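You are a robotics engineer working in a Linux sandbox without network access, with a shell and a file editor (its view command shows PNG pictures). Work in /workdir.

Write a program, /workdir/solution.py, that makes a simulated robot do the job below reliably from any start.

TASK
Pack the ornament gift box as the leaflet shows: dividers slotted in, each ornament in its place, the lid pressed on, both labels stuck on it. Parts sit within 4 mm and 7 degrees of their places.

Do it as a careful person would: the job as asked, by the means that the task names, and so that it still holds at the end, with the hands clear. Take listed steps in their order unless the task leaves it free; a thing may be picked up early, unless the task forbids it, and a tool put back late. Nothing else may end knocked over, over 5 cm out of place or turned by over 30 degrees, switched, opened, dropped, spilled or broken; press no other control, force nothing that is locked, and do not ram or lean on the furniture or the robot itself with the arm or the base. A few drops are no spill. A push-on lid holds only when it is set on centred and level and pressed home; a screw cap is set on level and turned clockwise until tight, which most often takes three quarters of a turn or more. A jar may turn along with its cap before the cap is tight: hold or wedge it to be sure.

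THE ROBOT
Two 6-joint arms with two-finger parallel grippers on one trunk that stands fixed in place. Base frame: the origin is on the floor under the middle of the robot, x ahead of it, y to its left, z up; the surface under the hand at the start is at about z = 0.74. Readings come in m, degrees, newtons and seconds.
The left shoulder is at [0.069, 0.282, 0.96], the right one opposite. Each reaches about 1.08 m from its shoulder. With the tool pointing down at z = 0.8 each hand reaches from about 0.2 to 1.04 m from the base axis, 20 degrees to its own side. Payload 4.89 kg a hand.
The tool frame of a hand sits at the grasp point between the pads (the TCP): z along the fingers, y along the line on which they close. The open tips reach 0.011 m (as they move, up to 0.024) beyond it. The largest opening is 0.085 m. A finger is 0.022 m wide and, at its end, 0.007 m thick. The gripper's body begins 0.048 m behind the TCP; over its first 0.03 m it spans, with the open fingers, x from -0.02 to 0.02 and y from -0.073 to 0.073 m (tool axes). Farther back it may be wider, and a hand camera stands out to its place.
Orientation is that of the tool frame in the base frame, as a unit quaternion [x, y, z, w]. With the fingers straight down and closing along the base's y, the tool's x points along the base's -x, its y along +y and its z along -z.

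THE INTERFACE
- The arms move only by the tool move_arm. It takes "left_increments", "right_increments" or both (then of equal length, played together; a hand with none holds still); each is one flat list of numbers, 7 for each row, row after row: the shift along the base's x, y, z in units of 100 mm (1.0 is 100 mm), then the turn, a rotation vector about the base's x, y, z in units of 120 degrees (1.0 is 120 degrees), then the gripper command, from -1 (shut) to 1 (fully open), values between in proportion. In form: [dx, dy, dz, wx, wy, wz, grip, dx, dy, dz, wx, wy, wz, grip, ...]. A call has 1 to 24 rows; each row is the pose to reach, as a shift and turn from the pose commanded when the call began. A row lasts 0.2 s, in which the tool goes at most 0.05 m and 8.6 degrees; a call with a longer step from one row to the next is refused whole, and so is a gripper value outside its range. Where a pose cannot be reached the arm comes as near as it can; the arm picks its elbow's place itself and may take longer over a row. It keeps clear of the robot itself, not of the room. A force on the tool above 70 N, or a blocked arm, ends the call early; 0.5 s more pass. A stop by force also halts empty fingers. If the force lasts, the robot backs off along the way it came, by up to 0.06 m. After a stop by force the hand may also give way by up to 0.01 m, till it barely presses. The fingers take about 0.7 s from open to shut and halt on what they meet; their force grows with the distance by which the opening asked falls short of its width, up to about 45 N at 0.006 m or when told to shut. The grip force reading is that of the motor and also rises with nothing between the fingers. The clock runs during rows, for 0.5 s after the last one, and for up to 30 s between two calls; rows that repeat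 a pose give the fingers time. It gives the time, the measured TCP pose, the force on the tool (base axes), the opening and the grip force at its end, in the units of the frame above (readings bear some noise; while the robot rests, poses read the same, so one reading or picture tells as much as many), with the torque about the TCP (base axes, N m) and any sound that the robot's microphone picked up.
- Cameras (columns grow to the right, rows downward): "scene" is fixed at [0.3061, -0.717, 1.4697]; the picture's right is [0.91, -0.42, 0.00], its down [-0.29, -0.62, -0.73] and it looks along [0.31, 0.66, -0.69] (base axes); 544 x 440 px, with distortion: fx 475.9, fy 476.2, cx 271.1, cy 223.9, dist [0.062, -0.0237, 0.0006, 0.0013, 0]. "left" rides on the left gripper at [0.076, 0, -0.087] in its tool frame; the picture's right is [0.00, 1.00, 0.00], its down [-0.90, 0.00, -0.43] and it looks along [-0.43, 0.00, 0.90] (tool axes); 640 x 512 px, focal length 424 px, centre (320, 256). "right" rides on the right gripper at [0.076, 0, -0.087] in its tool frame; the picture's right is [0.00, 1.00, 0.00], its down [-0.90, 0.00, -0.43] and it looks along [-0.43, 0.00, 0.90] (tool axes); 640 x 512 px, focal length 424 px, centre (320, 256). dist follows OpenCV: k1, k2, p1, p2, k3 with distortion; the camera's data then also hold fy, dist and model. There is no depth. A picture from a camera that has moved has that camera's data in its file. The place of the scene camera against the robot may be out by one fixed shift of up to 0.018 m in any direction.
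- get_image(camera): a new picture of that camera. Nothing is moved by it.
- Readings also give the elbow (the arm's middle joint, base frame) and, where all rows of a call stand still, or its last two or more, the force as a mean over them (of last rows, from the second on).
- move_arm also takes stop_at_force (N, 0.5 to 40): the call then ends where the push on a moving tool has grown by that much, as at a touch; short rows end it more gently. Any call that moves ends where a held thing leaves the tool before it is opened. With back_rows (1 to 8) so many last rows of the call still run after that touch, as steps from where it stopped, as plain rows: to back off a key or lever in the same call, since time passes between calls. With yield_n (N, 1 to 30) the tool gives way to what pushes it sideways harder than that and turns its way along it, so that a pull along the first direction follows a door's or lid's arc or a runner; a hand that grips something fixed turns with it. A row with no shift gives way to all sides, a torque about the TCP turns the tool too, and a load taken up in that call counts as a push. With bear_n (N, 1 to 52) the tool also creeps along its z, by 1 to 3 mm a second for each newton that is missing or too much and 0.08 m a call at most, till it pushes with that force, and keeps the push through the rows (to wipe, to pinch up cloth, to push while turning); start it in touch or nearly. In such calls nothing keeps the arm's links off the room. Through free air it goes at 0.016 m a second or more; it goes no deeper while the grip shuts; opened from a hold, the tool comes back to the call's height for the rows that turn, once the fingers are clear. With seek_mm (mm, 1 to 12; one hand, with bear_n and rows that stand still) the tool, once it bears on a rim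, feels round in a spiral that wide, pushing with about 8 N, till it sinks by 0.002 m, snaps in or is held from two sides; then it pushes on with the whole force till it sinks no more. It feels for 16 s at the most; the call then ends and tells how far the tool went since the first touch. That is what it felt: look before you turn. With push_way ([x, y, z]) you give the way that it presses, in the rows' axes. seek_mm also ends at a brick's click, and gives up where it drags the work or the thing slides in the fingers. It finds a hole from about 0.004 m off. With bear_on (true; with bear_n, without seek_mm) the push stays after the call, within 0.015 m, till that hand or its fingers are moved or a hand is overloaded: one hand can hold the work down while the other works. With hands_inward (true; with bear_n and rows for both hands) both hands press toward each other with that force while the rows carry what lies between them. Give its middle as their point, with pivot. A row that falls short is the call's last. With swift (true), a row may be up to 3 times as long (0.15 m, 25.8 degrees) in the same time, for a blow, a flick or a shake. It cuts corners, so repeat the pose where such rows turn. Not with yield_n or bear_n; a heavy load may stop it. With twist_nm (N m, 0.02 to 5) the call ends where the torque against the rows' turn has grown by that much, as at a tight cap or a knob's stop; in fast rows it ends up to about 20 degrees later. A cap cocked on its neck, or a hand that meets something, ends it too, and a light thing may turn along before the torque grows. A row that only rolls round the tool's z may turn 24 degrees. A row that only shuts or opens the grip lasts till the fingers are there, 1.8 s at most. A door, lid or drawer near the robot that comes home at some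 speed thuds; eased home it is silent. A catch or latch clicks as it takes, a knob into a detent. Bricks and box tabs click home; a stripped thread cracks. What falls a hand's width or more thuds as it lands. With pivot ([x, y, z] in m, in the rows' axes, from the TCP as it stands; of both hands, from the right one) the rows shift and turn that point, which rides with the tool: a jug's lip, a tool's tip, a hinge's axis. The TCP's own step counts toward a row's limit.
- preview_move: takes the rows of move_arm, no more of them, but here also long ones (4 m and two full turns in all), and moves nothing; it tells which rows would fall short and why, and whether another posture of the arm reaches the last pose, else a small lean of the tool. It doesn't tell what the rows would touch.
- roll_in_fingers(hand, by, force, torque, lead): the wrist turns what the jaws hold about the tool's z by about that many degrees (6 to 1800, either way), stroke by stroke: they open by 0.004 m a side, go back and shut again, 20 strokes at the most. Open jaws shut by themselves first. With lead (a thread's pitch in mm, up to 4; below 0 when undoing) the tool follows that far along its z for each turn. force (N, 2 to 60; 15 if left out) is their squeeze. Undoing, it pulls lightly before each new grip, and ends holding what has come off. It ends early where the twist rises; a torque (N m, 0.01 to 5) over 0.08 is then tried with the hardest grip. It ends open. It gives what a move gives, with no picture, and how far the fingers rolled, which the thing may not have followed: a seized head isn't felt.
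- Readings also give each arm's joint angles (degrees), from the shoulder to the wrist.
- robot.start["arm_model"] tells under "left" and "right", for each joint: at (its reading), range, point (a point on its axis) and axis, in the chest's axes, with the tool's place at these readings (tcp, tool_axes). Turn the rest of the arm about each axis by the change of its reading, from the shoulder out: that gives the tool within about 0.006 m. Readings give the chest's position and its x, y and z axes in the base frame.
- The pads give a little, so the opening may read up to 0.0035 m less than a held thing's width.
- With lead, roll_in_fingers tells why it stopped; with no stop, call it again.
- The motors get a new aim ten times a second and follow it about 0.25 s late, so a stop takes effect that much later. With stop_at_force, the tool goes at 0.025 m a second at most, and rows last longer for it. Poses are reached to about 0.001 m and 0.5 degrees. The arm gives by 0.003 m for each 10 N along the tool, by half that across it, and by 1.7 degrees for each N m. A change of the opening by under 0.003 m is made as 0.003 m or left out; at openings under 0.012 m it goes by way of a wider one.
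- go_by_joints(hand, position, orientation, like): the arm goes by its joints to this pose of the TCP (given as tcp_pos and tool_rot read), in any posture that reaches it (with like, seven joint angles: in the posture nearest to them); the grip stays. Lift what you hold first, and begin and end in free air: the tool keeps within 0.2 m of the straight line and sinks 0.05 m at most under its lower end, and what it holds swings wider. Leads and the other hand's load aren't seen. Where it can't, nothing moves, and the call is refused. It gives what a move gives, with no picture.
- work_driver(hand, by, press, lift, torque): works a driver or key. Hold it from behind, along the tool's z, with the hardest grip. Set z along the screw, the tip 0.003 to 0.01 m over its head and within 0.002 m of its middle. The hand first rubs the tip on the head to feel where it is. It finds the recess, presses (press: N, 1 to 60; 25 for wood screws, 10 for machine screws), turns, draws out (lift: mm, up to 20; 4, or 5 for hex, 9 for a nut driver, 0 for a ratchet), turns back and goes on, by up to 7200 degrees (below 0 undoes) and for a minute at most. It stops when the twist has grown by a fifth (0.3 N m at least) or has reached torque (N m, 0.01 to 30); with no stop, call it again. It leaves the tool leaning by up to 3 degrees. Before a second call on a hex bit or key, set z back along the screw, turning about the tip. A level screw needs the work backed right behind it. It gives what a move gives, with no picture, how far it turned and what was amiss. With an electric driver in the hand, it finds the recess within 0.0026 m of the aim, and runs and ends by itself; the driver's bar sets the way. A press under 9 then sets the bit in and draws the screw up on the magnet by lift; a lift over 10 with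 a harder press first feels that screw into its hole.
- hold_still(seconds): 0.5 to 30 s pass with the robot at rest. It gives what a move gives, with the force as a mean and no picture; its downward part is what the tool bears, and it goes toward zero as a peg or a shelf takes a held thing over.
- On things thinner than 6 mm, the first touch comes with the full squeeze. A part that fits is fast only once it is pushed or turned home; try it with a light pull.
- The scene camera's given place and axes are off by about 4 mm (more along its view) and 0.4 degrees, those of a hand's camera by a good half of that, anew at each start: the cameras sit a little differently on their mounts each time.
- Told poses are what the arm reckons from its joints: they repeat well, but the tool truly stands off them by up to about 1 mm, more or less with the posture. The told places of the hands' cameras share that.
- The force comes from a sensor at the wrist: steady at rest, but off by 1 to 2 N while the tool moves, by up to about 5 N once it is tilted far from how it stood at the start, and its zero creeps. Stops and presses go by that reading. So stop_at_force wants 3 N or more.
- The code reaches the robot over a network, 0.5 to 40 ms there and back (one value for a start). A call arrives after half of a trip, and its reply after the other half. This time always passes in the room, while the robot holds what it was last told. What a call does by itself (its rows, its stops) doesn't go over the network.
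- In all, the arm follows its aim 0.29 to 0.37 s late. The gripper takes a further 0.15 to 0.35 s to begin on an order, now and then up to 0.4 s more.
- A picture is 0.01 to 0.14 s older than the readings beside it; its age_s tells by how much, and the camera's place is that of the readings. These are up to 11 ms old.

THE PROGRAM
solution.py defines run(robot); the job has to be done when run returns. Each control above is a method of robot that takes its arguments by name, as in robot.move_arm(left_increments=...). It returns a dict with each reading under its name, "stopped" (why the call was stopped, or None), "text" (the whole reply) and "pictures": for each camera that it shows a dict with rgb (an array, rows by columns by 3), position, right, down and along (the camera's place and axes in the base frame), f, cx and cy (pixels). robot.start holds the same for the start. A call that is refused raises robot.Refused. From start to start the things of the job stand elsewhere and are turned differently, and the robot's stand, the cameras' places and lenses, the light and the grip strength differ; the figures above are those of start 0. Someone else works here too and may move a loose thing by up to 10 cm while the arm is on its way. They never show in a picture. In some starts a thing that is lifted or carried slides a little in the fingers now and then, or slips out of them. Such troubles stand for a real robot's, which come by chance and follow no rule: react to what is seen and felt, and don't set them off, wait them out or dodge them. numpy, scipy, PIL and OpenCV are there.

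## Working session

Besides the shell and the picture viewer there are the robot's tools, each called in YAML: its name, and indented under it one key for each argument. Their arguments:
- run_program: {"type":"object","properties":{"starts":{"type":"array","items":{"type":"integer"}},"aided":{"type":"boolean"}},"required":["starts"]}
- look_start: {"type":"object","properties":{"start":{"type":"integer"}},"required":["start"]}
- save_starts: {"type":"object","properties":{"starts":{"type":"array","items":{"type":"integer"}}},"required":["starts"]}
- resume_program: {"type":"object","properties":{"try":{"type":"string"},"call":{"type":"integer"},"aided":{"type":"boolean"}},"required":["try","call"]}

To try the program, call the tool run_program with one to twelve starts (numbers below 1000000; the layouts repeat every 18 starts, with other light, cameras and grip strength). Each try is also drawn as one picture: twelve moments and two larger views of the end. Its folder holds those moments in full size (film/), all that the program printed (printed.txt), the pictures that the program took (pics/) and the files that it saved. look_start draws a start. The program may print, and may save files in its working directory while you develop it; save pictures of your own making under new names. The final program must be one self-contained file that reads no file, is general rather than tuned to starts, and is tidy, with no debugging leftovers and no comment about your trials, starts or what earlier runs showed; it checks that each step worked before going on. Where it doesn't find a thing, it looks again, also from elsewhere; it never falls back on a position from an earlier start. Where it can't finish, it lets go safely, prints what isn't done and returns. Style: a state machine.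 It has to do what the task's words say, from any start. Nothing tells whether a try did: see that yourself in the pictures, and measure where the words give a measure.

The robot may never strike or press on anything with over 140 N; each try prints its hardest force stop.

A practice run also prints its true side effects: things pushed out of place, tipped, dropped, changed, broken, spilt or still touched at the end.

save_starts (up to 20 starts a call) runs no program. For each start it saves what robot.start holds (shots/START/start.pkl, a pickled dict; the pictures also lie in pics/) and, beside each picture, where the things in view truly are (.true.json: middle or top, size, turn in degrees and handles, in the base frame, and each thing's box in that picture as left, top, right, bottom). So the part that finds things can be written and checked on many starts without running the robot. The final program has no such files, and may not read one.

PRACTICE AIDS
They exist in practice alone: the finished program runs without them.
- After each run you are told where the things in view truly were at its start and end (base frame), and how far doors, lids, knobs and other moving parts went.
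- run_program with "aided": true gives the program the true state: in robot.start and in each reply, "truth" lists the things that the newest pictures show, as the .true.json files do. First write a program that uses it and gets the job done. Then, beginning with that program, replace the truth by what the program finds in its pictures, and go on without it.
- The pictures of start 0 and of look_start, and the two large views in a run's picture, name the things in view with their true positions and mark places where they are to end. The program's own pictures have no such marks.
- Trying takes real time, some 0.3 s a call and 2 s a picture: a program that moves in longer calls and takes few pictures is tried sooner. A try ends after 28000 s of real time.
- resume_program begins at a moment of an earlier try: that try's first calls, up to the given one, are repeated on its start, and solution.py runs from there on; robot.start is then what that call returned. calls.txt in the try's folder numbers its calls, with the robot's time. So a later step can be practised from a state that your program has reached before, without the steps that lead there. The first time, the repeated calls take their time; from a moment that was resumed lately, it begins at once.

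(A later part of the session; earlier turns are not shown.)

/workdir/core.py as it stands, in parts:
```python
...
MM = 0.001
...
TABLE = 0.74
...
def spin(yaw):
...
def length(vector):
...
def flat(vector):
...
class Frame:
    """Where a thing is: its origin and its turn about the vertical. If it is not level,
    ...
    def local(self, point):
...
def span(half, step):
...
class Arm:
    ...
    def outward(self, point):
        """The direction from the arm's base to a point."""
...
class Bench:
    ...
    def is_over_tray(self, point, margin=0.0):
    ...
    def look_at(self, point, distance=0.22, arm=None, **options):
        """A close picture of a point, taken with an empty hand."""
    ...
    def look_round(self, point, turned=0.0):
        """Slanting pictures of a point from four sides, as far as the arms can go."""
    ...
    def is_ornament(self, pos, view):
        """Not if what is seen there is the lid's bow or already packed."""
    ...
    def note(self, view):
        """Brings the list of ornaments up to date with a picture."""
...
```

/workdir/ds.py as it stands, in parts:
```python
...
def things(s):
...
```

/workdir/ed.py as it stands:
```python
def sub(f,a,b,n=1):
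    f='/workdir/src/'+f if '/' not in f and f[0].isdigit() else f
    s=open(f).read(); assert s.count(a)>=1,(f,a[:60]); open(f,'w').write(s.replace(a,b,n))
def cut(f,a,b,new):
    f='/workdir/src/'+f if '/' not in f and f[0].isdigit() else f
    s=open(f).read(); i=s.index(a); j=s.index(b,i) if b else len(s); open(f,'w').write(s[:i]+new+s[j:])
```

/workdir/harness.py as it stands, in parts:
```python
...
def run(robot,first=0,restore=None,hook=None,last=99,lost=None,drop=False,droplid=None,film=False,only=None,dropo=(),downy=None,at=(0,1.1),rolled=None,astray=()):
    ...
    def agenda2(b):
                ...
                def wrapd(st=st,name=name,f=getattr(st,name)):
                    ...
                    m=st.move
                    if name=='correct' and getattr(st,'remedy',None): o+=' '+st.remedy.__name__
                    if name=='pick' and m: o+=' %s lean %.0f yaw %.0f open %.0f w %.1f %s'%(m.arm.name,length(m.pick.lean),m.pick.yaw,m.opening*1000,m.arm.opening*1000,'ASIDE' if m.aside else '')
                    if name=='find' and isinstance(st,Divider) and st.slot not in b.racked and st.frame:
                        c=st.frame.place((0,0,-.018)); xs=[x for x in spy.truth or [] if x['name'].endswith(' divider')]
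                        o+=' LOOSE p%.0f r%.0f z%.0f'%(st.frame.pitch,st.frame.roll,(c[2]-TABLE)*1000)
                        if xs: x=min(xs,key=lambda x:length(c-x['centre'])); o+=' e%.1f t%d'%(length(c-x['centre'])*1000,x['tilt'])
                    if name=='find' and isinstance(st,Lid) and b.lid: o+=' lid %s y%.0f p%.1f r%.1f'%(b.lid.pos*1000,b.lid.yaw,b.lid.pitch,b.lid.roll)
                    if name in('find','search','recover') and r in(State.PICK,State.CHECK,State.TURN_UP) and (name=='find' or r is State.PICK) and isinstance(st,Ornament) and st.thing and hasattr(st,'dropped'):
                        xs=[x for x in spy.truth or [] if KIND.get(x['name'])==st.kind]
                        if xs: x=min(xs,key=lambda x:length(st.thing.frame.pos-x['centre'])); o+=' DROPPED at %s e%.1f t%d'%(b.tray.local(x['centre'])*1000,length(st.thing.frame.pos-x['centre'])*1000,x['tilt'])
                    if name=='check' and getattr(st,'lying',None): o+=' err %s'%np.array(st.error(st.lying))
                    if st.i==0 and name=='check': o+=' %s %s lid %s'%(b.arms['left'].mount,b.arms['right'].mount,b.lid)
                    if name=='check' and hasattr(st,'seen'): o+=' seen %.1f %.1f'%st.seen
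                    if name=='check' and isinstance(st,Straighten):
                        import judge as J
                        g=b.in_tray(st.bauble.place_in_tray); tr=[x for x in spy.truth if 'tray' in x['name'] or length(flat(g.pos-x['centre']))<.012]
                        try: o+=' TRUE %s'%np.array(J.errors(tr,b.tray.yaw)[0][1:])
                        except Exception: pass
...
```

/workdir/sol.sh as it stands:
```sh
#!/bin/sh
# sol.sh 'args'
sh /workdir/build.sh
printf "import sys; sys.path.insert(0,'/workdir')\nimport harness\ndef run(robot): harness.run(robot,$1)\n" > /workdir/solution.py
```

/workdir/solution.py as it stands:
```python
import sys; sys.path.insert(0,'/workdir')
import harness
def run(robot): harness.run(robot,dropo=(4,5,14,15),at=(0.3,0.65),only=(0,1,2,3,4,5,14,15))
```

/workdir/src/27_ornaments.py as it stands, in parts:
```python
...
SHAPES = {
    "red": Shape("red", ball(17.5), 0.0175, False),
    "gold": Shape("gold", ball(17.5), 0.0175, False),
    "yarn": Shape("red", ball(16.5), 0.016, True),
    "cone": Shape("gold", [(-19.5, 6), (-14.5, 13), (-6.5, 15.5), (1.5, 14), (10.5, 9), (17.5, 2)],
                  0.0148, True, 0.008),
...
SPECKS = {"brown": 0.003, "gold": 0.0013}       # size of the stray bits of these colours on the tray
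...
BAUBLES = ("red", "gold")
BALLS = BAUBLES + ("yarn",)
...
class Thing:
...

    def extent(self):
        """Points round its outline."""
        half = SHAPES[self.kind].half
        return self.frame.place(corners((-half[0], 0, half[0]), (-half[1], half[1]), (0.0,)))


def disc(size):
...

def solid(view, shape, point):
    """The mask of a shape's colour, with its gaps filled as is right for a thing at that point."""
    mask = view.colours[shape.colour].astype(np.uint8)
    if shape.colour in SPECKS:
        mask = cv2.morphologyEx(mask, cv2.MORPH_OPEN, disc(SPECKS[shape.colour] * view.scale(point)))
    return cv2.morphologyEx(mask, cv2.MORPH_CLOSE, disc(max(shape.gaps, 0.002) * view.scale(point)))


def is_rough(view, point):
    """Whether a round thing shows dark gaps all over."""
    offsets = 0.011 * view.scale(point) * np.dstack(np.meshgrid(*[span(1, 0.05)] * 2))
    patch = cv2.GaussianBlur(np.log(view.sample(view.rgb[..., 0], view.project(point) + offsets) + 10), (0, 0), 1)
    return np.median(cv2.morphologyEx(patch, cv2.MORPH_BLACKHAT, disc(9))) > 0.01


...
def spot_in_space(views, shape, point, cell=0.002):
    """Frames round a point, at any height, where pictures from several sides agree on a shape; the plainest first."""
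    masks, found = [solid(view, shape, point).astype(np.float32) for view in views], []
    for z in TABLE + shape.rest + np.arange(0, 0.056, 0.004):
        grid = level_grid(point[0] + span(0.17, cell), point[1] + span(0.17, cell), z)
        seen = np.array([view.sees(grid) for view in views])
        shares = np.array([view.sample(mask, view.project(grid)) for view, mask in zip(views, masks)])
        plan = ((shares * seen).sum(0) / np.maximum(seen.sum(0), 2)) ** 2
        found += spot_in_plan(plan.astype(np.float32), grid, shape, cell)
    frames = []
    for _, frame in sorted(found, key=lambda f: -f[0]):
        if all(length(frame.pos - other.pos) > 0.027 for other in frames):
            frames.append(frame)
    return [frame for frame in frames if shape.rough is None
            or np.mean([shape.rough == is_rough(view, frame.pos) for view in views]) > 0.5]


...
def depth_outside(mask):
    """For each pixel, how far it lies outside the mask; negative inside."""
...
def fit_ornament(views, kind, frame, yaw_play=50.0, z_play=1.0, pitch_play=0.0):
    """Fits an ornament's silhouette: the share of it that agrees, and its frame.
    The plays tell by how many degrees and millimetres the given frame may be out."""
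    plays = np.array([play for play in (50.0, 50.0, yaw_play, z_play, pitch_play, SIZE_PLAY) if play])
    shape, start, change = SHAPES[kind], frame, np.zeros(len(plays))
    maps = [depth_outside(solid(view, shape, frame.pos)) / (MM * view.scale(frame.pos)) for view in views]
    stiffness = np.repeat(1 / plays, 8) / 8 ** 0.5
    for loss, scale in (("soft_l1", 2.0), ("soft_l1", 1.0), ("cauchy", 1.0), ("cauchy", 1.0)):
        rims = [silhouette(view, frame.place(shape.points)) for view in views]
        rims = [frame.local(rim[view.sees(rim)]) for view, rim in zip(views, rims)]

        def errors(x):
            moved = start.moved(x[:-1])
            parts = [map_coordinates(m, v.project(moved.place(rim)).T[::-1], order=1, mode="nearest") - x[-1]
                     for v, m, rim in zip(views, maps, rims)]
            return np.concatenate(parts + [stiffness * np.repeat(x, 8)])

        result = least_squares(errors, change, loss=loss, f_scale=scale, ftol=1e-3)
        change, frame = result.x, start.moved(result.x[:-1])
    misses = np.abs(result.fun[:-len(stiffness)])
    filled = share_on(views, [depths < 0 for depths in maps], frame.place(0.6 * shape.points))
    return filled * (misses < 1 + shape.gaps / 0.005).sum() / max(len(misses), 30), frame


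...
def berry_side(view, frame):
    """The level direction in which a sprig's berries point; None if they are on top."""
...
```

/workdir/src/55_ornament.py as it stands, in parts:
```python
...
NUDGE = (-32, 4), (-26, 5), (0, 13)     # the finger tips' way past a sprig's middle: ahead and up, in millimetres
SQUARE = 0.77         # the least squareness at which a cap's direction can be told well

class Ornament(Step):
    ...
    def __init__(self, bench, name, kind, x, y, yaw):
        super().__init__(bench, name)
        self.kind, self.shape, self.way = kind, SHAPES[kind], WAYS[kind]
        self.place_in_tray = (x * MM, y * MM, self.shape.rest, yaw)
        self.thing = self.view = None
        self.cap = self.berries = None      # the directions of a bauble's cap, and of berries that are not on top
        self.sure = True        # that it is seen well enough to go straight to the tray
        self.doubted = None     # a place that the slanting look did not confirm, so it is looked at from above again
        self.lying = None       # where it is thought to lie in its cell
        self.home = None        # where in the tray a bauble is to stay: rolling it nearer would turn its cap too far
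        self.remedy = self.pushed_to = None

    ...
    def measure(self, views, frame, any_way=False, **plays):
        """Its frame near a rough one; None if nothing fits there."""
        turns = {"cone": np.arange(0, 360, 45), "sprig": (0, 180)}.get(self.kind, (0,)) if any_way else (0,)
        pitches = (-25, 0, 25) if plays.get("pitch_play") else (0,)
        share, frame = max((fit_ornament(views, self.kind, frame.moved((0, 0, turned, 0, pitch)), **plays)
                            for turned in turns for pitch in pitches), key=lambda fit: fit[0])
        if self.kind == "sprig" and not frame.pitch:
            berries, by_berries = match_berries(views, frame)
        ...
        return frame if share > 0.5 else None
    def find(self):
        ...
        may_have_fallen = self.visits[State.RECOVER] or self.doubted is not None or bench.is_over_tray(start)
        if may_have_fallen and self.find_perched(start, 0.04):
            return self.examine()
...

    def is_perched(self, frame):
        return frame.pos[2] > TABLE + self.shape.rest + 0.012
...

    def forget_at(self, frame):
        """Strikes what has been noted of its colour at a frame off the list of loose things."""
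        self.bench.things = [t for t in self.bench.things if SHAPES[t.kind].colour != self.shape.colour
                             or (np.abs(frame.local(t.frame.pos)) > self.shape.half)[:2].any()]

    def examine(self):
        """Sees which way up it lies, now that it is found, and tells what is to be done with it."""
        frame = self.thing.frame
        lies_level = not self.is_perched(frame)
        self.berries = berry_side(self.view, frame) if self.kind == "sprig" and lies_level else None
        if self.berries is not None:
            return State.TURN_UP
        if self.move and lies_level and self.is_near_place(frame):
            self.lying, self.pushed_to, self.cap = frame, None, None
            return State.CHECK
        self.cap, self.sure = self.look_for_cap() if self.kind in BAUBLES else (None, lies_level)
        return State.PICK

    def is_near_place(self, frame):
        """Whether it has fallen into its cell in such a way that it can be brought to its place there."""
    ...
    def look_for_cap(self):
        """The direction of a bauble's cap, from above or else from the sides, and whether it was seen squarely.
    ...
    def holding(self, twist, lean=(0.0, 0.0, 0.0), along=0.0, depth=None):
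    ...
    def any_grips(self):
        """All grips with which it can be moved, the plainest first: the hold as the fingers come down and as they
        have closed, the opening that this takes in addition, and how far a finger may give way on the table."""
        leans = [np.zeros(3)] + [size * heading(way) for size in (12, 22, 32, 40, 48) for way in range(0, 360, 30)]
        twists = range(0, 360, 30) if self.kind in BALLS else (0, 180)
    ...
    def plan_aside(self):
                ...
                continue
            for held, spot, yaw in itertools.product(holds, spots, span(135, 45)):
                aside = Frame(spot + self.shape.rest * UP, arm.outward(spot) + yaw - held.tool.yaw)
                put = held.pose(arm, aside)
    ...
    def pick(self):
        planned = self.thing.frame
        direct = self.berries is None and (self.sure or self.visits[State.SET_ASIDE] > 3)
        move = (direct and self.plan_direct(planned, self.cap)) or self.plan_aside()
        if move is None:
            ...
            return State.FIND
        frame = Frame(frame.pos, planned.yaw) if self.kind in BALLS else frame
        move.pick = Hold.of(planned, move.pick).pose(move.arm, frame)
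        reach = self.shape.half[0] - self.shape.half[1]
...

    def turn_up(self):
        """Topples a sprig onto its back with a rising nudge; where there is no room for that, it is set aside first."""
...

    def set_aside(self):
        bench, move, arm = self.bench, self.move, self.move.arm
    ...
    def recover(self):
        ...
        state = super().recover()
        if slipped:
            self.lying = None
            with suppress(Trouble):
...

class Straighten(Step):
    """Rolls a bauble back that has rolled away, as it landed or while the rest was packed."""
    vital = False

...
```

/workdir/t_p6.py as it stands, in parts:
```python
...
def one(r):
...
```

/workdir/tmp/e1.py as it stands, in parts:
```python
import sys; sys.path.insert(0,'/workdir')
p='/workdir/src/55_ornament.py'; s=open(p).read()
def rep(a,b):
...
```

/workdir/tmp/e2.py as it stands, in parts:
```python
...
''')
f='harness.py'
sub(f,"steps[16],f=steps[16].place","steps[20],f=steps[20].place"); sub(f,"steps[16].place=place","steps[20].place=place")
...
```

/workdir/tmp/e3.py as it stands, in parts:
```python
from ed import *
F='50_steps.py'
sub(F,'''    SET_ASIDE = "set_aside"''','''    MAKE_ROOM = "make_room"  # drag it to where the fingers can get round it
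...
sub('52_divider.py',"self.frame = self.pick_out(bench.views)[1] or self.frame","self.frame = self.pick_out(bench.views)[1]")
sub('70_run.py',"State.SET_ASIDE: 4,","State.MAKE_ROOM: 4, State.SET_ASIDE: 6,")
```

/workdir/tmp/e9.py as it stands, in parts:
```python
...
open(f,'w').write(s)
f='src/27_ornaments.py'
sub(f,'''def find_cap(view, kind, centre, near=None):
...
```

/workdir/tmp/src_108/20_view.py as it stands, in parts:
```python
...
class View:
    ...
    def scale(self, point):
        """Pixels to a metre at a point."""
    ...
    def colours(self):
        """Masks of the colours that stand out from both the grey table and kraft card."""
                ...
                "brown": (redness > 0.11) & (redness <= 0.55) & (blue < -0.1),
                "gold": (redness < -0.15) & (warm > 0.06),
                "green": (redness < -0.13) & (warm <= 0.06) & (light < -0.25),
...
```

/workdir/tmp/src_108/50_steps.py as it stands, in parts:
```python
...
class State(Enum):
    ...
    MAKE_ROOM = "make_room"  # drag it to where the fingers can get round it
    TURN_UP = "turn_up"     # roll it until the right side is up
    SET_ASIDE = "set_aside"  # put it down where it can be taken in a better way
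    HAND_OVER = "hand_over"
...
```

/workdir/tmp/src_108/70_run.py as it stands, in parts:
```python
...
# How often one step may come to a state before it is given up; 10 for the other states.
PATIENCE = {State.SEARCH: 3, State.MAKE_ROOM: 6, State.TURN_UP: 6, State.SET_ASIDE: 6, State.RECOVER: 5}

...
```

```bash
cd /workdir && grep -n "TURN_UP\|turn_up\|free_spots" src/*.py; python3 - <<'E'
from ed import *
f='55_ornament.py'
cut(f,'    def turn_up','    def set_aside','')
cut(f,'NUDGE = ','SQUARE = ','')
sub('50_steps.py','''    TURN_UP = "turn_up"     # roll it until the right side is up
''','')
sub('70_run.py',' State.TURN_UP: 6,','')
cut(f,'    def examine','    def is_near_place','''    def examine(self):
        """Sees which way up it lies, now that it is found, and tells what is to be done with it."""
        frame = self.thing.frame
        self.berries = berry_side(self.view, frame) if self.kind == "sprig" and self.lies_flat(frame) else None
        self.cap, self.ready = None, self.berries is None and self.lies_flat(frame)
        if self.move and self.ready and self.is_near_place(frame):
            self.lying, self.pushed_to = frame, None
            return State.CHECK
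        if self.kind in BAUBLES:
            self.cap, self.ready = self.look_for_cap()
        return State.PICK

''')
sub(f,'''        self.sure = True        # that it is seen well enough to go straight to the tray
''','''        self.ready = True       # whether it lies in such a way that it may go straight to the tray
''')
cut(f,'    def is_perched','    def forget_at','''    def lies_flat(self, frame):
        return frame.pos[2] < TABLE + self.shape.rest + 0.012 and abs(frame.pitch) < 15

    def find_askew(self, point, reach):
        """Looks from all round for one that is tipped or on top of other things, near a point. True if there is one."""
        bench = self.bench
        views = bench.look_round(point, 30 * self.visits[State.FIND])
        others = [t for t in bench.things if SHAPES[t.kind].colour != self.shape.colour]
        for spotted in spot_in_space(views, self.shape, point) if len(views) > 1 else ():
            if length(flat(spotted.pos - point)) > reach or any(t.covers(spotted.pos) for t in others):
                continue
            frame = self.measure(views, spotted, True, z_play=5, pitch_play=0 if self.kind in BALLS else 30)
            if frame and not self.lies_flat(frame) and bench.is_ornament(frame.pos, views[0]):
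                self.view, self.thing = bench.look_at(frame.pos), Thing(self.kind, frame)
                self.forget_at(frame)
                bench.things.append(self.thing)
                return True
        return False

''')
cut(f,'''        self.bench.things = [t for t in self.bench.things if SHAPES''','''    def examine''','''        self.bench.things = [t for t in self.bench.things if SHAPES[t.kind].colour != self.shape.colour
                             or not Thing(self.kind, frame).covers(t.frame.pos)]

''')
sub('27_ornaments.py','''    def extent(self):''','''    def covers(self, point):
        """Whether a point lies within its outline, as seen from above."""
        return (np.abs((point - self.frame.pos) @ spin(self.frame.yaw)) <= SHAPES[self.kind].half)[:2].all()

    def extent(self):''')
sub(f,'find_perched','find_askew',9)
sub(f,'''        pitches = (-25, 0, 25) if plays.get("pitch_play") else (0,)
''','''        pitches = {"cone": (-80, -40, 0, 35)}.get(self.kind, (-25, 0, 25)) if plays.get("pitch_play") else (0,)
''')
sub(f,'''        direct = self.berries is None and (self.sure or self.visits[State.SET_ASIDE] > 3)
''','''        direct = self.ready or (self.berries is None and self.visits[State.SET_ASIDE] > 3)
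''')
sub(f,'''        frame = Frame(frame.pos, planned.yaw) if self.kind in BALLS else frame
''','''        frame = frame if self.ready and self.kind not in BALLS else replace(planned, pos=frame.pos)
''')
sub(f,'''        leans = [np.zeros(3)] +''','''        if self.berries is not None:        # taken with a lean to one side and set down with one to the other, it rolls
            side = self.berries @ self.thing.frame.axes
            for along, twist in itertools.product(self.way.along, (0, 180)):
                yield self.holding(twist, -32 * side, along, 1), self.holding(twist, 28 * side, along, 1), 0.0, 0.004
        leans = [np.zeros(3)] +''')
sub(f,'''the hold as the fingers come down and as they
        have closed, the opening''','''the hold as the fingers come down and as it
        is set down, the opening''')
sub(f,'''            for held, spot, yaw in itertools.product(holds, spots, span(135, 45)):
''','''            near_spots = [spot for spot in spots if abs(arm.outward(spot)) < 60]
            for held, spot, yaw in itertools.product(holds, near_spots, span(135, 45)):
''')
cut(f,'''        if slipped:
            self.lying = None''','''

class Straighten''','''        if not slipped:
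            return state
        self.lying, tray = None, self.bench.tray.pos
        with suppress(Trouble):
            self.bench.note(self.bench.look_at(below, 0.32))
        points = [below] * (length(below - tray) > 0.08) + [tray] * (length(below - tray) < 0.3)
        return self.examine() if any(self.find_askew(point, 0.16) for point in points) else State.FIND
''')
sub('20_view.py','''                "gold": (redness''','''                "dark": (redness < 0.4) & (np.abs(redness) > 0.06) & (warm > 0.15) & (light < -0.45),
                "gold": (redness''')
f='27_ornaments.py'
cut(f,'def solid','def is_rough','''def solid(view, shape, point, tipped=False):
    """The mask of a shape's colour, with its gaps filled as is right for a thing at that point.
    A cone that is tipped shows much of its dark core."""
    mask = view.colours[shape.colour].astype(np.uint8)
    if shape.colour in SPECKS:
        mask = cv2.morphologyEx(mask, cv2.MORPH_OPEN, disc(SPECKS[shape.colour] * view.scale(point)))
    if tipped and shape is SHAPES["cone"]:
        mask |= cv2.dilate(mask, disc(0.024 * view.scale(point))) & view.colours["dark"]
    return cv2.morphologyEx(mask, cv2.MORPH_CLOSE, disc(max(shape.gaps, 0.002) * view.scale(point)))


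''')
sub(f,'[solid(view, shape, point).astype','[solid(view, shape, point, True).astype')
sub(f,'''    maps = [depth_outside(solid(view, shape, frame.pos)) / (MM * view.scale(frame.pos)) for view in views]
''','''    maps = [depth_outside(solid(view, shape, frame.pos, pitch_play or frame.pitch)) / (MM * view.scale(frame.pos))
            for view in views]
''')
sub('harness.py','State.PICK,State.CHECK,State.TURN_UP','State.PICK,State.CHECK')
sub('harness.py',"""e%.1f t%d'%(b.tray.local(x['centre'])*1000,length(st.thing.frame.pos-x['centre'])*1000,x['tilt'])""","""e%.1f t%d p%.0f'%(b.tray.local(x['centre'])*1000,length(st.thing.frame.pos-x['centre'])*1000,x['tilt'],st.thing.frame.pitch)""")
E
sh build.sh; python3 t_p6.py 110 cone | grep -v "true \[ 8[345]"
```

```text
src/40_bench.py:247:    def free_spots(self):
src/50_steps.py:10:    TURN_UP = "turn_up"     # roll it until the right side is up
src/50_steps.py:73:        for spot, yaw in itertools.product(bench.free_spots(), sorted(span(180, 30), key=abs)):
src/55_ornament.py:126:            return State.TURN_UP
src/55_ornament.py:247:        spots = bench.free_spots()
src/55_ornament.py:318:    def turn_up(self):
src/70_run.py:6:PATIENCE = {State.SEARCH: 3, State.MAKE_ROOM: 6, State.TURN_UP: 6, State.SET_ASIDE: 6, State.RECOVER: 5}
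139:163 cone true [249. -47. -24.] y-59.0 t90 -> err [-0.4  0.4 -0. ] y211 p-0 19s
139:224 cone true [273. -28. -21.] y136.0 t0 -> err [ 0.8  1.1 -1.6] y18 p-82 16s
139:248 cone true [-79. -33. -21.] y12.0 t0 -> err [-0.6 -3.2 -3.7] y85 p-144 8s
140:191 cone true [ 124. -177.  -25.] y-150.0 t49 -> err [-1.7 -0.7  1. ] y-1 p-58 16s
140:269 cone true [ 278. -263.  -24.] y179.0 t90 -> err [ 0.2 -0.2 -1.2] y87 p7 17s
141:173 cone true [  51. -186.  -28.] y-50.0 t90 -> err [-0.2 -0.7 -0. ] y221 p2 21s
142:183 cone true [-164. -222.  -26.] y-7.0 t123 -> err [ 0.9  0.7 -0.2] y276 p27 19s
142:225 cone true [ 76.  19. -27.] y133.0 t119 -> err [ 0.  -1.3  6.2] y-41 p-52 17s
142:236 cone true [-195. -297.  -26.] y5.0 t121 -> err [0.4 1.  0.1] y52 p28 16s
142:264 cone true [-89. -20. -22.] y-2.0 t51 -> err [ 5.1 -4.  12.5] y173 p-126 7s
142:286 cone true [-79. -27. -25.] y37.0 t90 -> err [  0.6  -0.6 -10.5] y236 p64 6s
142:306 cone true [-75. -23. -24.] y27.0 t90 -> err [-2.9 -6.9  6.4] y213 p-51 5s
142:326 cone true [-90. -33. -25.] y27.0 t90 -> err [ 3.2 -2.6  1.6] y-1 p-44 5s
142:346 cone true [-84. -28. -24.] y33.0 t90 -> err [-2.1 -0.7 -4.2] y333 p133 6s
143:163 cone true [ -91. -173.  -24.] y-21.0 t90 -> err [ 0.2  1.1 -0.4] y249 p2 18s
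143:231 cone true [-103. -246.  -24.] y144.0 t90 -> err [ 0.2  0.5 -0.5] y55 p-1 17s
144:179 cone true [235. -78. -30.] y-147.0 t121 -> err [-0.4  1.  -0.5] y24 p23 18s
144:227 cone true [ 76.  23. -27.] y139.0 t119 -> err [1.2 2.4 5.8] y118 p-139 23s
144:240 cone true [309. -32. -24.] y134.0 t90 -> err [-1.1  0.1 -0.4] y45 p-1 12s
```

```bash
cd /workdir && python3 - <<'E'
from ed import *
f='55_ornament.py'
sub(f,'''            frame = self.measure(views, spotted, True, z_play=5, pitch_play=0 if self.kind in BALLS else 30)
''','''            slope_shows = self.kind not in BALLS + ("cone",) * bench.is_over_tray(spotted.pos)
            frame = self.measure(views, spotted, True, z_play=5, pitch_play=30 * slope_shows)
''')
E
sh sol.sh "dropo=(4,5,14,15),at=(0.3,0.65),only=(0,1,2,3,4,5,14,15)"; python3 -c "import core"
cat > seq.sh <<'E'
for f in runs/$1_*/log.txt; do echo ${f:14:3} $(awk '/^#4 /,0' $f | grep -E "^#|DROPPED|ASIDE|^the " | sed -E 's/^(#[0-9]+).*/\1/; s/.*pick>set_aside.*lean ([0-9]+).* w ([0-9.]+).*/A\1(\2)/; s/.*pick>.*/?/; s/^the.*test drop.*//; s/^the.*: (.*)/[\1]/; s/.* (t[0-9]+) (p-?[0-9]+)$/\1\2/; s/p-?0$//'); done
E
```

```text
(no output)
```

run_program:
  starts: [139,140,141,142,144,145]
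  aided: true

```text
start 139: the program ran to its end; ended at 1080 s after 498 calls; force stops 0; side effects: none; picture: runs/111_start139/film.png
truly, at the start (base frame, m): large kraft tray middle [0.621, 0.005, 0.762], turned 77.0 degrees; long divider middle [0.78, 0.03, 0.764], turned -106.0 degrees; short divider middle [0.813, 0.02, 0.764], turned -106.0 degrees; short divider middle [0.846, 0.011, 0.764], turned -106.0 degrees; red bauble middle [0.659, 0.482, 0.764], turned 12.0 degrees; red bauble middle [0.482, 0.218, 0.76], turned -92.0 degrees; gold bauble middle [0.718, 0.179, 0.76], turned -129.0 degrees; gold bauble middle [0.736, 0.472, 0.764], turned -173.0 degrees; red yarn ball middle [0.573, 0.517, 0.756], turned 41.0 degrees; red yarn ball middle [0.635, 0.344, 0.76], turned -179.0 degrees; gilded pine cone middle [0.773, 0.42, 0.759], turned 180.0 degrees; gilded pine cone middle [0.773, 0.3, 0.759], turned 0.0 degrees; berry sprig middle [0.615, 0.176, 0.754], turned 77.0 degrees; cinnamon bundle middle [0.953, 0.466, 0.754], turned -21.0 degrees; berry sprig middle [0.869, 0.265, 0.758], turned 57.0 degrees; cinnamon bundle middle [0.982, 0.365, 0.752], turned -119.0 degrees
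truly, at the end (base frame, m): large kraft tray middle [0.62, 0.005, 0.762], turned 78.0 degrees; long divider middle [0.621, 0.006, 0.762], turned -102.0 degrees; short divider middle [0.633, 0.061, 0.762], turned 167.0 degrees; short divider middle [0.609, -0.051, 0.762], turned -13.0 degrees; red bauble middle [0.659, 0.482, 0.764], turned 12.0 degrees; gold bauble middle [0.736, 0.472, 0.764], turned -173.0 degrees; red yarn ball middle [0.573, 0.517, 0.756], turned 41.0 degrees; gilded pine cone middle [0.628, -0.083, 0.76], turned 169.0 degrees; gilded pine cone middle [0.614, 0.092, 0.76], turned 169.0 degrees; berry sprig middle [0.599, 0.01, 0.758], turned 168.0 degrees; berry sprig middle [0.642, 0.0, 0.758], turned -13.0 degrees; striped price label middle [0.664, -0.169, 0.78], turned -37.0 degrees; plain caution label middle [0.625, -0.22, 0.78], turned -37.0 degrees; clear rosette lid middle [0.845, -0.21, 0.766], turned -90.0 degrees
The box is packed.
calls 498 pics 129 t 1079.8

start 140: the program ran to its end; ended at 1302 s after 602 calls; force stops 0; side effects: none; picture: runs/111_start140/film.png
truly, at the start (base frame, m): large kraft tray middle [0.606, -0.061, 0.762], turned 110.0 degrees; long divider middle [0.848, -0.025, 0.764], turned -90.0 degrees; short divider middle [0.882, -0.025, 0.764], turned -90.0 degrees; short divider middle [0.916, -0.025, 0.764], turned -90.0 degrees; red bauble middle [0.422, 0.11, 0.76], turned -156.0 degrees; red bauble middle [0.691, 0.168, 0.764], turned 8.0 degrees; gold bauble middle [0.886, 0.089, 0.76], turned -74.0 degrees; gold bauble middle [0.641, 0.144, 0.764], turned -85.0 degrees; red yarn ball middle [0.638, 0.444, 0.756], turned 102.0 degrees; red yarn ball middle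 [0.53, 0.136, 0.756], turned -120.0 degrees; gilded pine cone middle [0.775, 0.319, 0.759], turned -178.0 degrees; gilded pine cone middle [0.779, 0.199, 0.759], turned 2.0 degrees; berry sprig middle [0.501, 0.316, 0.754], turned -98.0 degrees; cinnamon bundle middle [0.932, 0.36, 0.755], turned -24.0 degrees; berry sprig middle [0.793, 0.1, 0.757], turned 23.0 degrees; cinnamon bundle middle [0.892, 0.223, 0.756], turned -92.0 degrees
truly, at the end (base frame, m): large kraft tray middle [0.607, -0.063, 0.762], turned 109.0 degrees; long divider middle [0.607, -0.061, 0.762], turned -71.0 degrees; short divider middle [0.588, -0.007, 0.762], turned -161.0 degrees; short divider middle [0.625, -0.116, 0.762], turned -161.0 degrees; red bauble middle [0.422, 0.11, 0.76], turned -156.0 degrees; gold bauble middle [0.641, 0.144, 0.764], turned -85.0 degrees; red yarn ball middle [0.53, 0.136, 0.756], turned -120.0 degrees; gilded pine cone middle [0.659, -0.133, 0.76], turned -162.0 degrees; gilded pine cone middle [0.557, 0.01, 0.76], turned -160.0 degrees; berry sprig middle [0.629, -0.055, 0.758], turned 19.0 degrees; berry sprig middle [0.586, -0.068, 0.758], turned -161.0 degrees; striped price label middle [0.613, -0.281, 0.78], turned 19.0 degrees; plain caution label middle [0.633, -0.342, 0.78], turned 19.0 degrees; clear rosette lid middle [0.815, -0.35, 0.766], turned -92.0 degrees; label dispenser middle [0.646, -0.303, 0.76], turned -71.0 degrees
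The box is packed.
calls 602 pics 159 t 1301.7

start 141: the program ran to its end; ended at 1173 s after 551 calls; force stops 0; side effects: none; picture: runs/111_start141/film.png
truly, at the start (base frame, m): large kraft tray middle [0.439, -0.077, 0.762], turned -38.0 degrees; long divider middle [0.659, -0.115, 0.764], turned -108.0 degrees; short divider middle [0.691, -0.126, 0.764], turned -108.0 degrees; short divider middle [0.724, -0.136, 0.764], turned -108.0 degrees; red bauble middle [0.832, 0.32, 0.76], turned -126.0 degrees; red bauble middle [0.717, 0.253, 0.764], turned -145.0 degrees; gold bauble middle [0.642, 0.077, 0.76], turned 90.0 degrees; gold bauble middle [0.475, 0.136, 0.764], turned 177.0 degrees; red yarn ball middle [0.422, 0.118, 0.756], turned -95.0 degrees; red yarn ball middle [0.494, 0.358, 0.76], turned -119.0 degrees; gilded pine cone middle [0.623, 0.32, 0.759], turned 180.0 degrees; gilded pine cone middle [0.623, 0.2, 0.759], turned 0.0 degrees; berry sprig middle [0.679, 0.396, 0.757], turned -125.0 degrees; cinnamon bundle middle [0.832, 0.26, 0.752], turned -177.0 degrees; berry sprig middle [0.3, 0.274, 0.754], turned -3.0 degrees; cinnamon bundle middle [0.682, 0.15, 0.756], turned 5.0 degrees
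truly, at the end (base frame, m): large kraft tray middle [0.437, -0.08, 0.762], turned -39.0 degrees; long divider middle [0.437, -0.08, 0.762], turned 141.0 degrees; short divider middle [0.392, -0.044, 0.762], turned -129.0 degrees; short divider middle [0.481, -0.116, 0.762], turned -129.0 degrees; red bauble middle [0.832, 0.32, 0.76], turned -126.0 degrees; red bauble middle [0.717, 0.253, 0.764], turned -145.0 degrees; gold bauble middle [0.642, 0.077, 0.76], turned 90.0 degrees; gold bauble middle [0.475, 0.136, 0.764], turned 177.0 degrees; red yarn ball middle [0.422, 0.118, 0.756], turned -95.0 degrees; red yarn ball middle [0.494, 0.358, 0.76], turned -119.0 degrees; gilded pine cone middle [0.516, -0.114, 0.759], turned -131.0 degrees; berry sprig middle [0.524, 0.058, 0.755], turned 96.0 degrees; cinnamon bundle middle [0.832, 0.26, 0.752], turned -177.0 degrees; cinnamon bundle middle [0.682, 0.15, 0.756], turned 5.0 degrees; striped price label middle [0.535, -0.263, 0.78], turned -37.0 degrees; plain caution label middle [0.496, -0.313, 0.78], turned -37.0 degrees
Not done: the second berry sprig (the right arm fell short)
calls 551 pics 145 t 1173.3

start 142: the program ran to its end; ended at 1076 s after 497 calls; force stops 0; side effects: none; picture: runs/111_start142/film.png
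truly, at the start (base frame, m): large kraft tray middle [0.393, 0.053, 0.762], turned -7.0 degrees; long divider middle [0.697, 0.093, 0.764], turned -89.0 degrees; short divider middle [0.731, 0.094, 0.764], turned -89.0 degrees; short divider middle [0.765, 0.095, 0.764], turned -89.0 degrees; red bauble middle [0.53, 0.471, 0.764], turned 17.0 degrees; red bauble middle [0.605, 0.204, 0.76], turned -4.0 degrees; gold bauble middle [0.621, 0.508, 0.76], turned 92.0 degrees; gold bauble middle [0.415, 0.396, 0.76], turned 83.0 degrees; red yarn ball middle [0.377, 0.518, 0.756], turned -66.0 degrees; red yarn ball middle [0.407, 0.261, 0.756], turned -101.0 degrees; gilded pine cone middle [0.628, 0.427, 0.759], turned -179.0 degrees; gilded pine cone middle [0.63, 0.307, 0.759], turned 1.0 degrees; berry sprig middle [0.606, 0.05, 0.754], turned 46.0 degrees; cinnamon bundle middle [0.76, 0.516, 0.755], turned -151.0 degrees; berry sprig middle [0.741, 0.345, 0.758], turned 12.0 degrees; cinnamon bundle middle [0.879, 0.399, 0.752], turned -89.0 degrees
truly, at the end (base frame, m): large kraft tray middle [0.394, 0.05, 0.762], turned -7.0 degrees; red bauble middle [0.632, 0.164, 0.756], turned 74.0 degrees; gilded pine cone middle [0.48, 0.064, 0.76], turned 82.0 degrees; cinnamon bundle middle [0.76, 0.516, 0.755], turned -151.0 degrees; berry sprig middle [0.586, 0.051, 0.755], turned 100.0 degrees; striped price label middle [0.486, -0.176, 0.78], turned 9.0 degrees; plain caution label middle [0.496, -0.239, 0.78], turned 9.0 degrees; clear rosette lid middle [0.679, -0.174, 0.766], turned -95.0 degrees; stock card middle [0.621, 0.367, 0.744], turned -89.0 degrees; label dispenser middle [0.515, -0.204, 0.76], turned -81.0 degrees
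Not done: the second berry sprig (the fingers met something on the way down)
calls 497 pics 146 t 1076.0

start 144: the program ran to its end; ended at 1406 s after 647 calls; force stops 0; side effects: none; picture: runs/111_start144/film.png
truly, at the start (base frame, m): large kraft tray middle [0.674, -0.017, 0.762], turned -93.0 degrees; long divider middle [0.795, -0.017, 0.764], turned -89.0 degrees; short divider middle [0.829, -0.016, 0.764], turned -89.0 degrees; short divider middle [0.863, -0.015, 0.764], turned -89.0 degrees; red bauble middle [0.613, 0.172, 0.764], turned 70.0 degrees; red bauble middle [0.479, 0.311, 0.76], turned 46.0 degrees; gold bauble middle [0.717, 0.26, 0.764], turned -2.0 degrees; gold bauble middle [0.827, 0.187, 0.764], turned -169.0 degrees; red yarn ball middle [0.83, 0.093, 0.756], turned 101.0 degrees; red yarn ball middle [0.407, 0.286, 0.756], turned -175.0 degrees; gilded pine cone middle [0.731, 0.325, 0.759], turned -180.0 degrees; gilded pine cone middle [0.732, 0.205, 0.759], turned 0.0 degrees; berry sprig middle [0.717, 0.413, 0.757], turned 57.0 degrees; cinnamon bundle middle [0.845, 0.329, 0.756], turned -90.0 degrees; berry sprig middle [0.509, 0.053, 0.754], turned 179.0 degrees; cinnamon bundle middle [1.006, 0.342, 0.752], turned -86.0 degrees
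truly, at the end (base frame, m): large kraft tray middle [0.674, -0.016, 0.762], turned -92.0 degrees; long divider middle [0.673, -0.015, 0.762], turned -92.0 degrees; short divider middle [0.675, 0.042, 0.762], turned 177.0 degrees; short divider middle [0.671, -0.073, 0.762], turned 179.0 degrees; red bauble middle [0.614, 0.172, 0.764], turned 71.0 degrees; red bauble middle [0.479, 0.311, 0.76], turned 46.0 degrees; gold bauble middle [0.587, 0.429, 0.756], turned -37.0 degrees; gold bauble middle [0.828, 0.187, 0.764], turned -168.0 degrees; red yarn ball middle [0.83, 0.093, 0.756], turned 101.0 degrees; red yarn ball middle [0.407, 0.286, 0.756], turned -175.0 degrees; gilded pine cone middle [0.694, -0.101, 0.76], turned -1.0 degrees; gilded pine cone middle [0.652, 0.069, 0.76], turned 179.0 degrees; berry sprig middle [0.719, 0.417, 0.754], turned 60.0 degrees; cinnamon bundle middle [0.849, 0.329, 0.756], turned -89.0 degrees; berry sprig middle [0.473, 0.108, 0.755], turned -82.0 degrees; cinnamon bundle middle [1.006, 0.342, 0.752], turned -86.0 degrees
Not done: the first berry sprig (the fingers met something on the way down); the second berry sprig (the fingers met something on the way down)
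calls 647 pics 183 t 1406.4

start 145: the program ran to its end; ended at 893 s after 416 calls; force stops 0; side effects: none; picture: runs/111_start145/film.png
truly, at the start (base frame, m): large kraft tray middle [0.718, -0.04, 0.762], turned -91.0 degrees; long divider middle [0.84, -0.054, 0.764], turned -100.0 degrees; short divider middle [0.874, -0.06, 0.764], turned -100.0 degrees; short divider middle [0.907, -0.066, 0.764], turned -100.0 degrees; red bauble middle [0.585, 0.425, 0.76], turned -40.0 degrees; red bauble middle [0.57, 0.105, 0.76], turned -2.0 degrees; gold bauble middle [0.462, 0.294, 0.76], turned -93.0 degrees; gold bauble middle [0.675, 0.185, 0.764], turned -102.0 degrees; red yarn ball middle [0.593, -0.073, 0.756], turned -86.0 degrees; red yarn ball middle [0.571, 0.207, 0.756], turned 78.0 degrees; gilded pine cone middle [0.773, 0.32, 0.759], turned 180.0 degrees; gilded pine cone middle [0.773, 0.2, 0.759], turned 0.0 degrees; berry sprig middle [0.856, 0.285, 0.758], turned 148.0 degrees; cinnamon bundle middle [0.903, 0.152, 0.756], turned -95.0 degrees; berry sprig middle [1.008, 0.29, 0.754], turned 35.0 degrees; cinnamon bundle middle [0.813, 0.462, 0.752], turned 32.0 degrees
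truly, at the end (base frame, m): large kraft tray middle [0.719, -0.041, 0.762], turned -91.0 degrees; long divider middle [0.719, -0.041, 0.762], turned -91.0 degrees; short divider middle [0.72, 0.016, 0.762], turned 179.0 degrees; short divider middle [0.718, -0.098, 0.762], turned 179.0 degrees; red bauble middle [0.585, 0.425, 0.76], turned -40.0 degrees; red bauble middle [0.57, 0.105, 0.76], turned -2.0 degrees; gold bauble middle [0.462, 0.294, 0.76], turned -93.0 degrees; gold bauble middle [0.675, 0.185, 0.764], turned -102.0 degrees; red yarn ball middle [0.593, -0.073, 0.756], turned -86.0 degrees; red yarn ball middle [0.571, 0.207, 0.756], turned 78.0 degrees; gilded pine cone middle [0.742, -0.126, 0.76], turned -3.0 degrees; gilded pine cone middle [0.696, 0.043, 0.76], turned 180.0 degrees; berry sprig middle [0.697, -0.039, 0.758], turned 179.0 degrees; cinnamon bundle middle [0.903, 0.152, 0.756], turned -95.0 degrees; berry sprig middle [0.742, -0.04, 0.758], turned -1.0 degrees; cinnamon bundle middle [0.813, 0.462, 0.752], turned 32.0 degrees
The box is packed.
calls 416 pics 108 t 892.8
```

```bash
cd /workdir && python3 dd.py 111; bash seq.sh 111
```

```text
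139 #4 pine cone | fin194[309 -82 -24 ]e3.7 t90 | RfpPcCc | ('done', '0.8', '90')
139 #5 pine cone | rec245[289 -60 -21 ]e1.3 t49 | RpAfpPcCc | ('done', '0.9', '90')
139 #14 berry spri | fin335[176 47 -30 ]e2.0 t0 | RfpPcCc | ('done', '0.7', '0')
139 #15 berry spri | fin429[ 240 -233 -29 ]e6.4 t71 | RfSfpAfpAfpPcCc | ('done', '0.9', '0')
140 #4 pine cone | rec154[ 98 -190 -31 ]e1.6 t119 | RpAfpPcCc | ('done', '1.5', '90')
140 #5 pine cone | rec230[ 234 -230 -21 ]e1.8 t0 | RpAfpPcCcCc | ('done', '1.4', '90')
140 #14 berry spri | fin334[ 83 -285 -27 ]e4.4 t71 | RfpAfpPcCc | ('done', '1.0', '0')
140 #15 berry spri | fin428[299 -19 -30 ]e4.1 t180 | RfpAfpAfpf!Rcf!Rcf!RcfpfpAfpPcCc | ('done', '1.8', '0')
141 #4 pine cone | rec153[ 52 -162 -25 ]e1.0 t49 | RpAfpPcCc | ('done', '0.2', '90')
141 #5 pine cone | rec226[ 21 -196 -30 ]e2.0 t121 | RpAfpPcCc | ('done', '1.0', '90')
141 #14 berry spri | fin322[ 209 -101 -30 ]e2.1 t0 | RfpPcCc | ('done', '1.4', '0')
141 #15 berry spri | fin385[ 149 -464 -26 ]e4.2 t180 | RfpAfpAf!RcfpAfpAfpfpfpAfp | FAIL
142 #4 pine cone | fin172[-166 -238 -24 ]e3.5 t90 | RfpPcCc | ('done', '0.9', '90')
142 #5 pine cone | fin230[-170 -334 -24 ]e3.4 t90 | RfpPcCc | ('done', '0.4', '90')
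142 #14 berry spri | fin296[-151 -3 -30 ]e2.1 t0 | RfpPc!Rc!RcCc | ('done', '1.1', '0')
142 #15 berry spri | fin375[-187 -182 -29 ]e4.1 t109 | RfpAfpf!Rcf!Rcfpf!Rcf!Rcf! | FAIL
144 #4 pine cone | rec154[232 -45 -21 ]e11.2 t0 | RpAfpAfpPcCc | ('done', '0.8', '90')
144 #5 pine cone | rec252[131 -79 -30 ]e9.8 t121 | RpMfpAfpPcCcCc | ('done', '0.7', '90')
144 #14 berry spri | fin368[ 28 98 -29 ]e2.6 t109 | RfpAfpAfpfpf!Rcfpf!Rcf!Rcfp | FAIL
145 #4 pine cone | rec154[256 -47 -21 ]e1.8 t49 | RpAfpPcCc | ('done', '1.4', '90')
145 #5 pine cone | fin244[199 -45 -24 ]e3.2 t90 | RfpPcCc | ('done', '1.0', '90')
145 #14 berry spri | fin310[172 -56 -26 ]e2.5 t5 | RfpPcCc | ('done', '0.8', '0')
145 #15 berry spri | fin368[ 306 -251 -30 ]e2.2 t0 | RfpAfpPcCc | ('done', '1.4', '0')
139 #4 t90 #5 t49p-49 A17(32.0) t90 #14 t0 #15 t71 A0(24.8) t71 A32(26.0) t0
140 #4 t119p26 A24(31.7) t90 #5 t0p-88 A48(31.9) t90 #14 t71 A32(26.8) t0 #15 t180 A32(25.3) t109 A32(24.4) t71 ? t71 [the fingers met something on the way down] t71 [the fingers met something on the way down] t71 [the fingers met something on the way down] t71 ? t71 A32(26.0) t0
141 #4 t49p-42 A20(29.6) t90 #5 t121p22 A22(29.6) t90 #14 t0 #15 t180 A0(26.0) A32(24.7) t109 [the right arm fell short] t109 A0(24.4) t109 A32(24.4) t71 ? t71 ? t71 A0(24.4) t71 ?
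142 #4 t90 #5 t90 #14 t0 [the fingers met something beside it] [the fingers met something beside it] #15 t109 A32(24.8) t71 ? t71 [the fingers met something on the way down] t71 [the fingers met something on the way down] t71 ? t71 [the fingers met something on the way down] t71 [the fingers met something on the way down] t71 [the fingers met something on the way down]
144 #4 t0p53 A41(31.8) t51p-36 A24(29.6) t90 #5 t121p-57 t119p29 A17(31.8) t90 #14 t109 A40(25.2) t109 A32(24.4) t71 ? t71 ? t71 [the right arm fell short] t71 ? t71 [the right arm fell short] t71 [the fingers met something on the way down] t71 ? #15 [the right arm fell short] ? [the fingers met something on the way down] [the fingers met something on the way down] ? [the right arm fell short] [the fingers met something on the way down] [the fingers met something on the way down]
145 #4 t49p-34 A22(29.5) t90 #5 t90 #14 t5 #15 t0 A12(26.4) t0
```

```bash
cd /workdir && ls src && wc -l src/*.py && cat sol.sh build.sh && ls runs | tail -20
```

```text
10_geometry.py
20_view.py
25_outline.py
26_fixtures.py
27_ornaments.py
28_fallen.py
30_arm.py
40_bench.py
50_steps.py
52_divider.py
55_ornament.py
60_lid.py
70_run.py
   103 src/10_geometry.py
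   103 src/20_view.py
   182 src/25_outline.py
   111 src/26_fixtures.py
   253 src/27_ornaments.py
   114 src/28_fallen.py
   276 src/30_arm.py
   260 src/40_bench.py
   272 src/50_steps.py
   315 src/52_divider.py
   531 src/55_ornament.py
   414 src/60_lid.py
    60 src/70_run.py
  2994 total
#!/bin/sh
# sol.sh 'args'
sh /workdir/build.sh
printf "import sys; sys.path.insert(0,'/workdir')\nimport harness\ndef run(robot): harness.run(robot,$1)\n" > /workdir/solution.py
cat src/*.py > core.py
108_start130
108_start132
109_start133
109_start134
109_start135
109_start136
109_start137
109_start138
110_start139
110_start140
110_start141
110_start142
110_start143
110_start144
111_start139
111_start140
111_start141
111_start142
111_start144
111_start145
```

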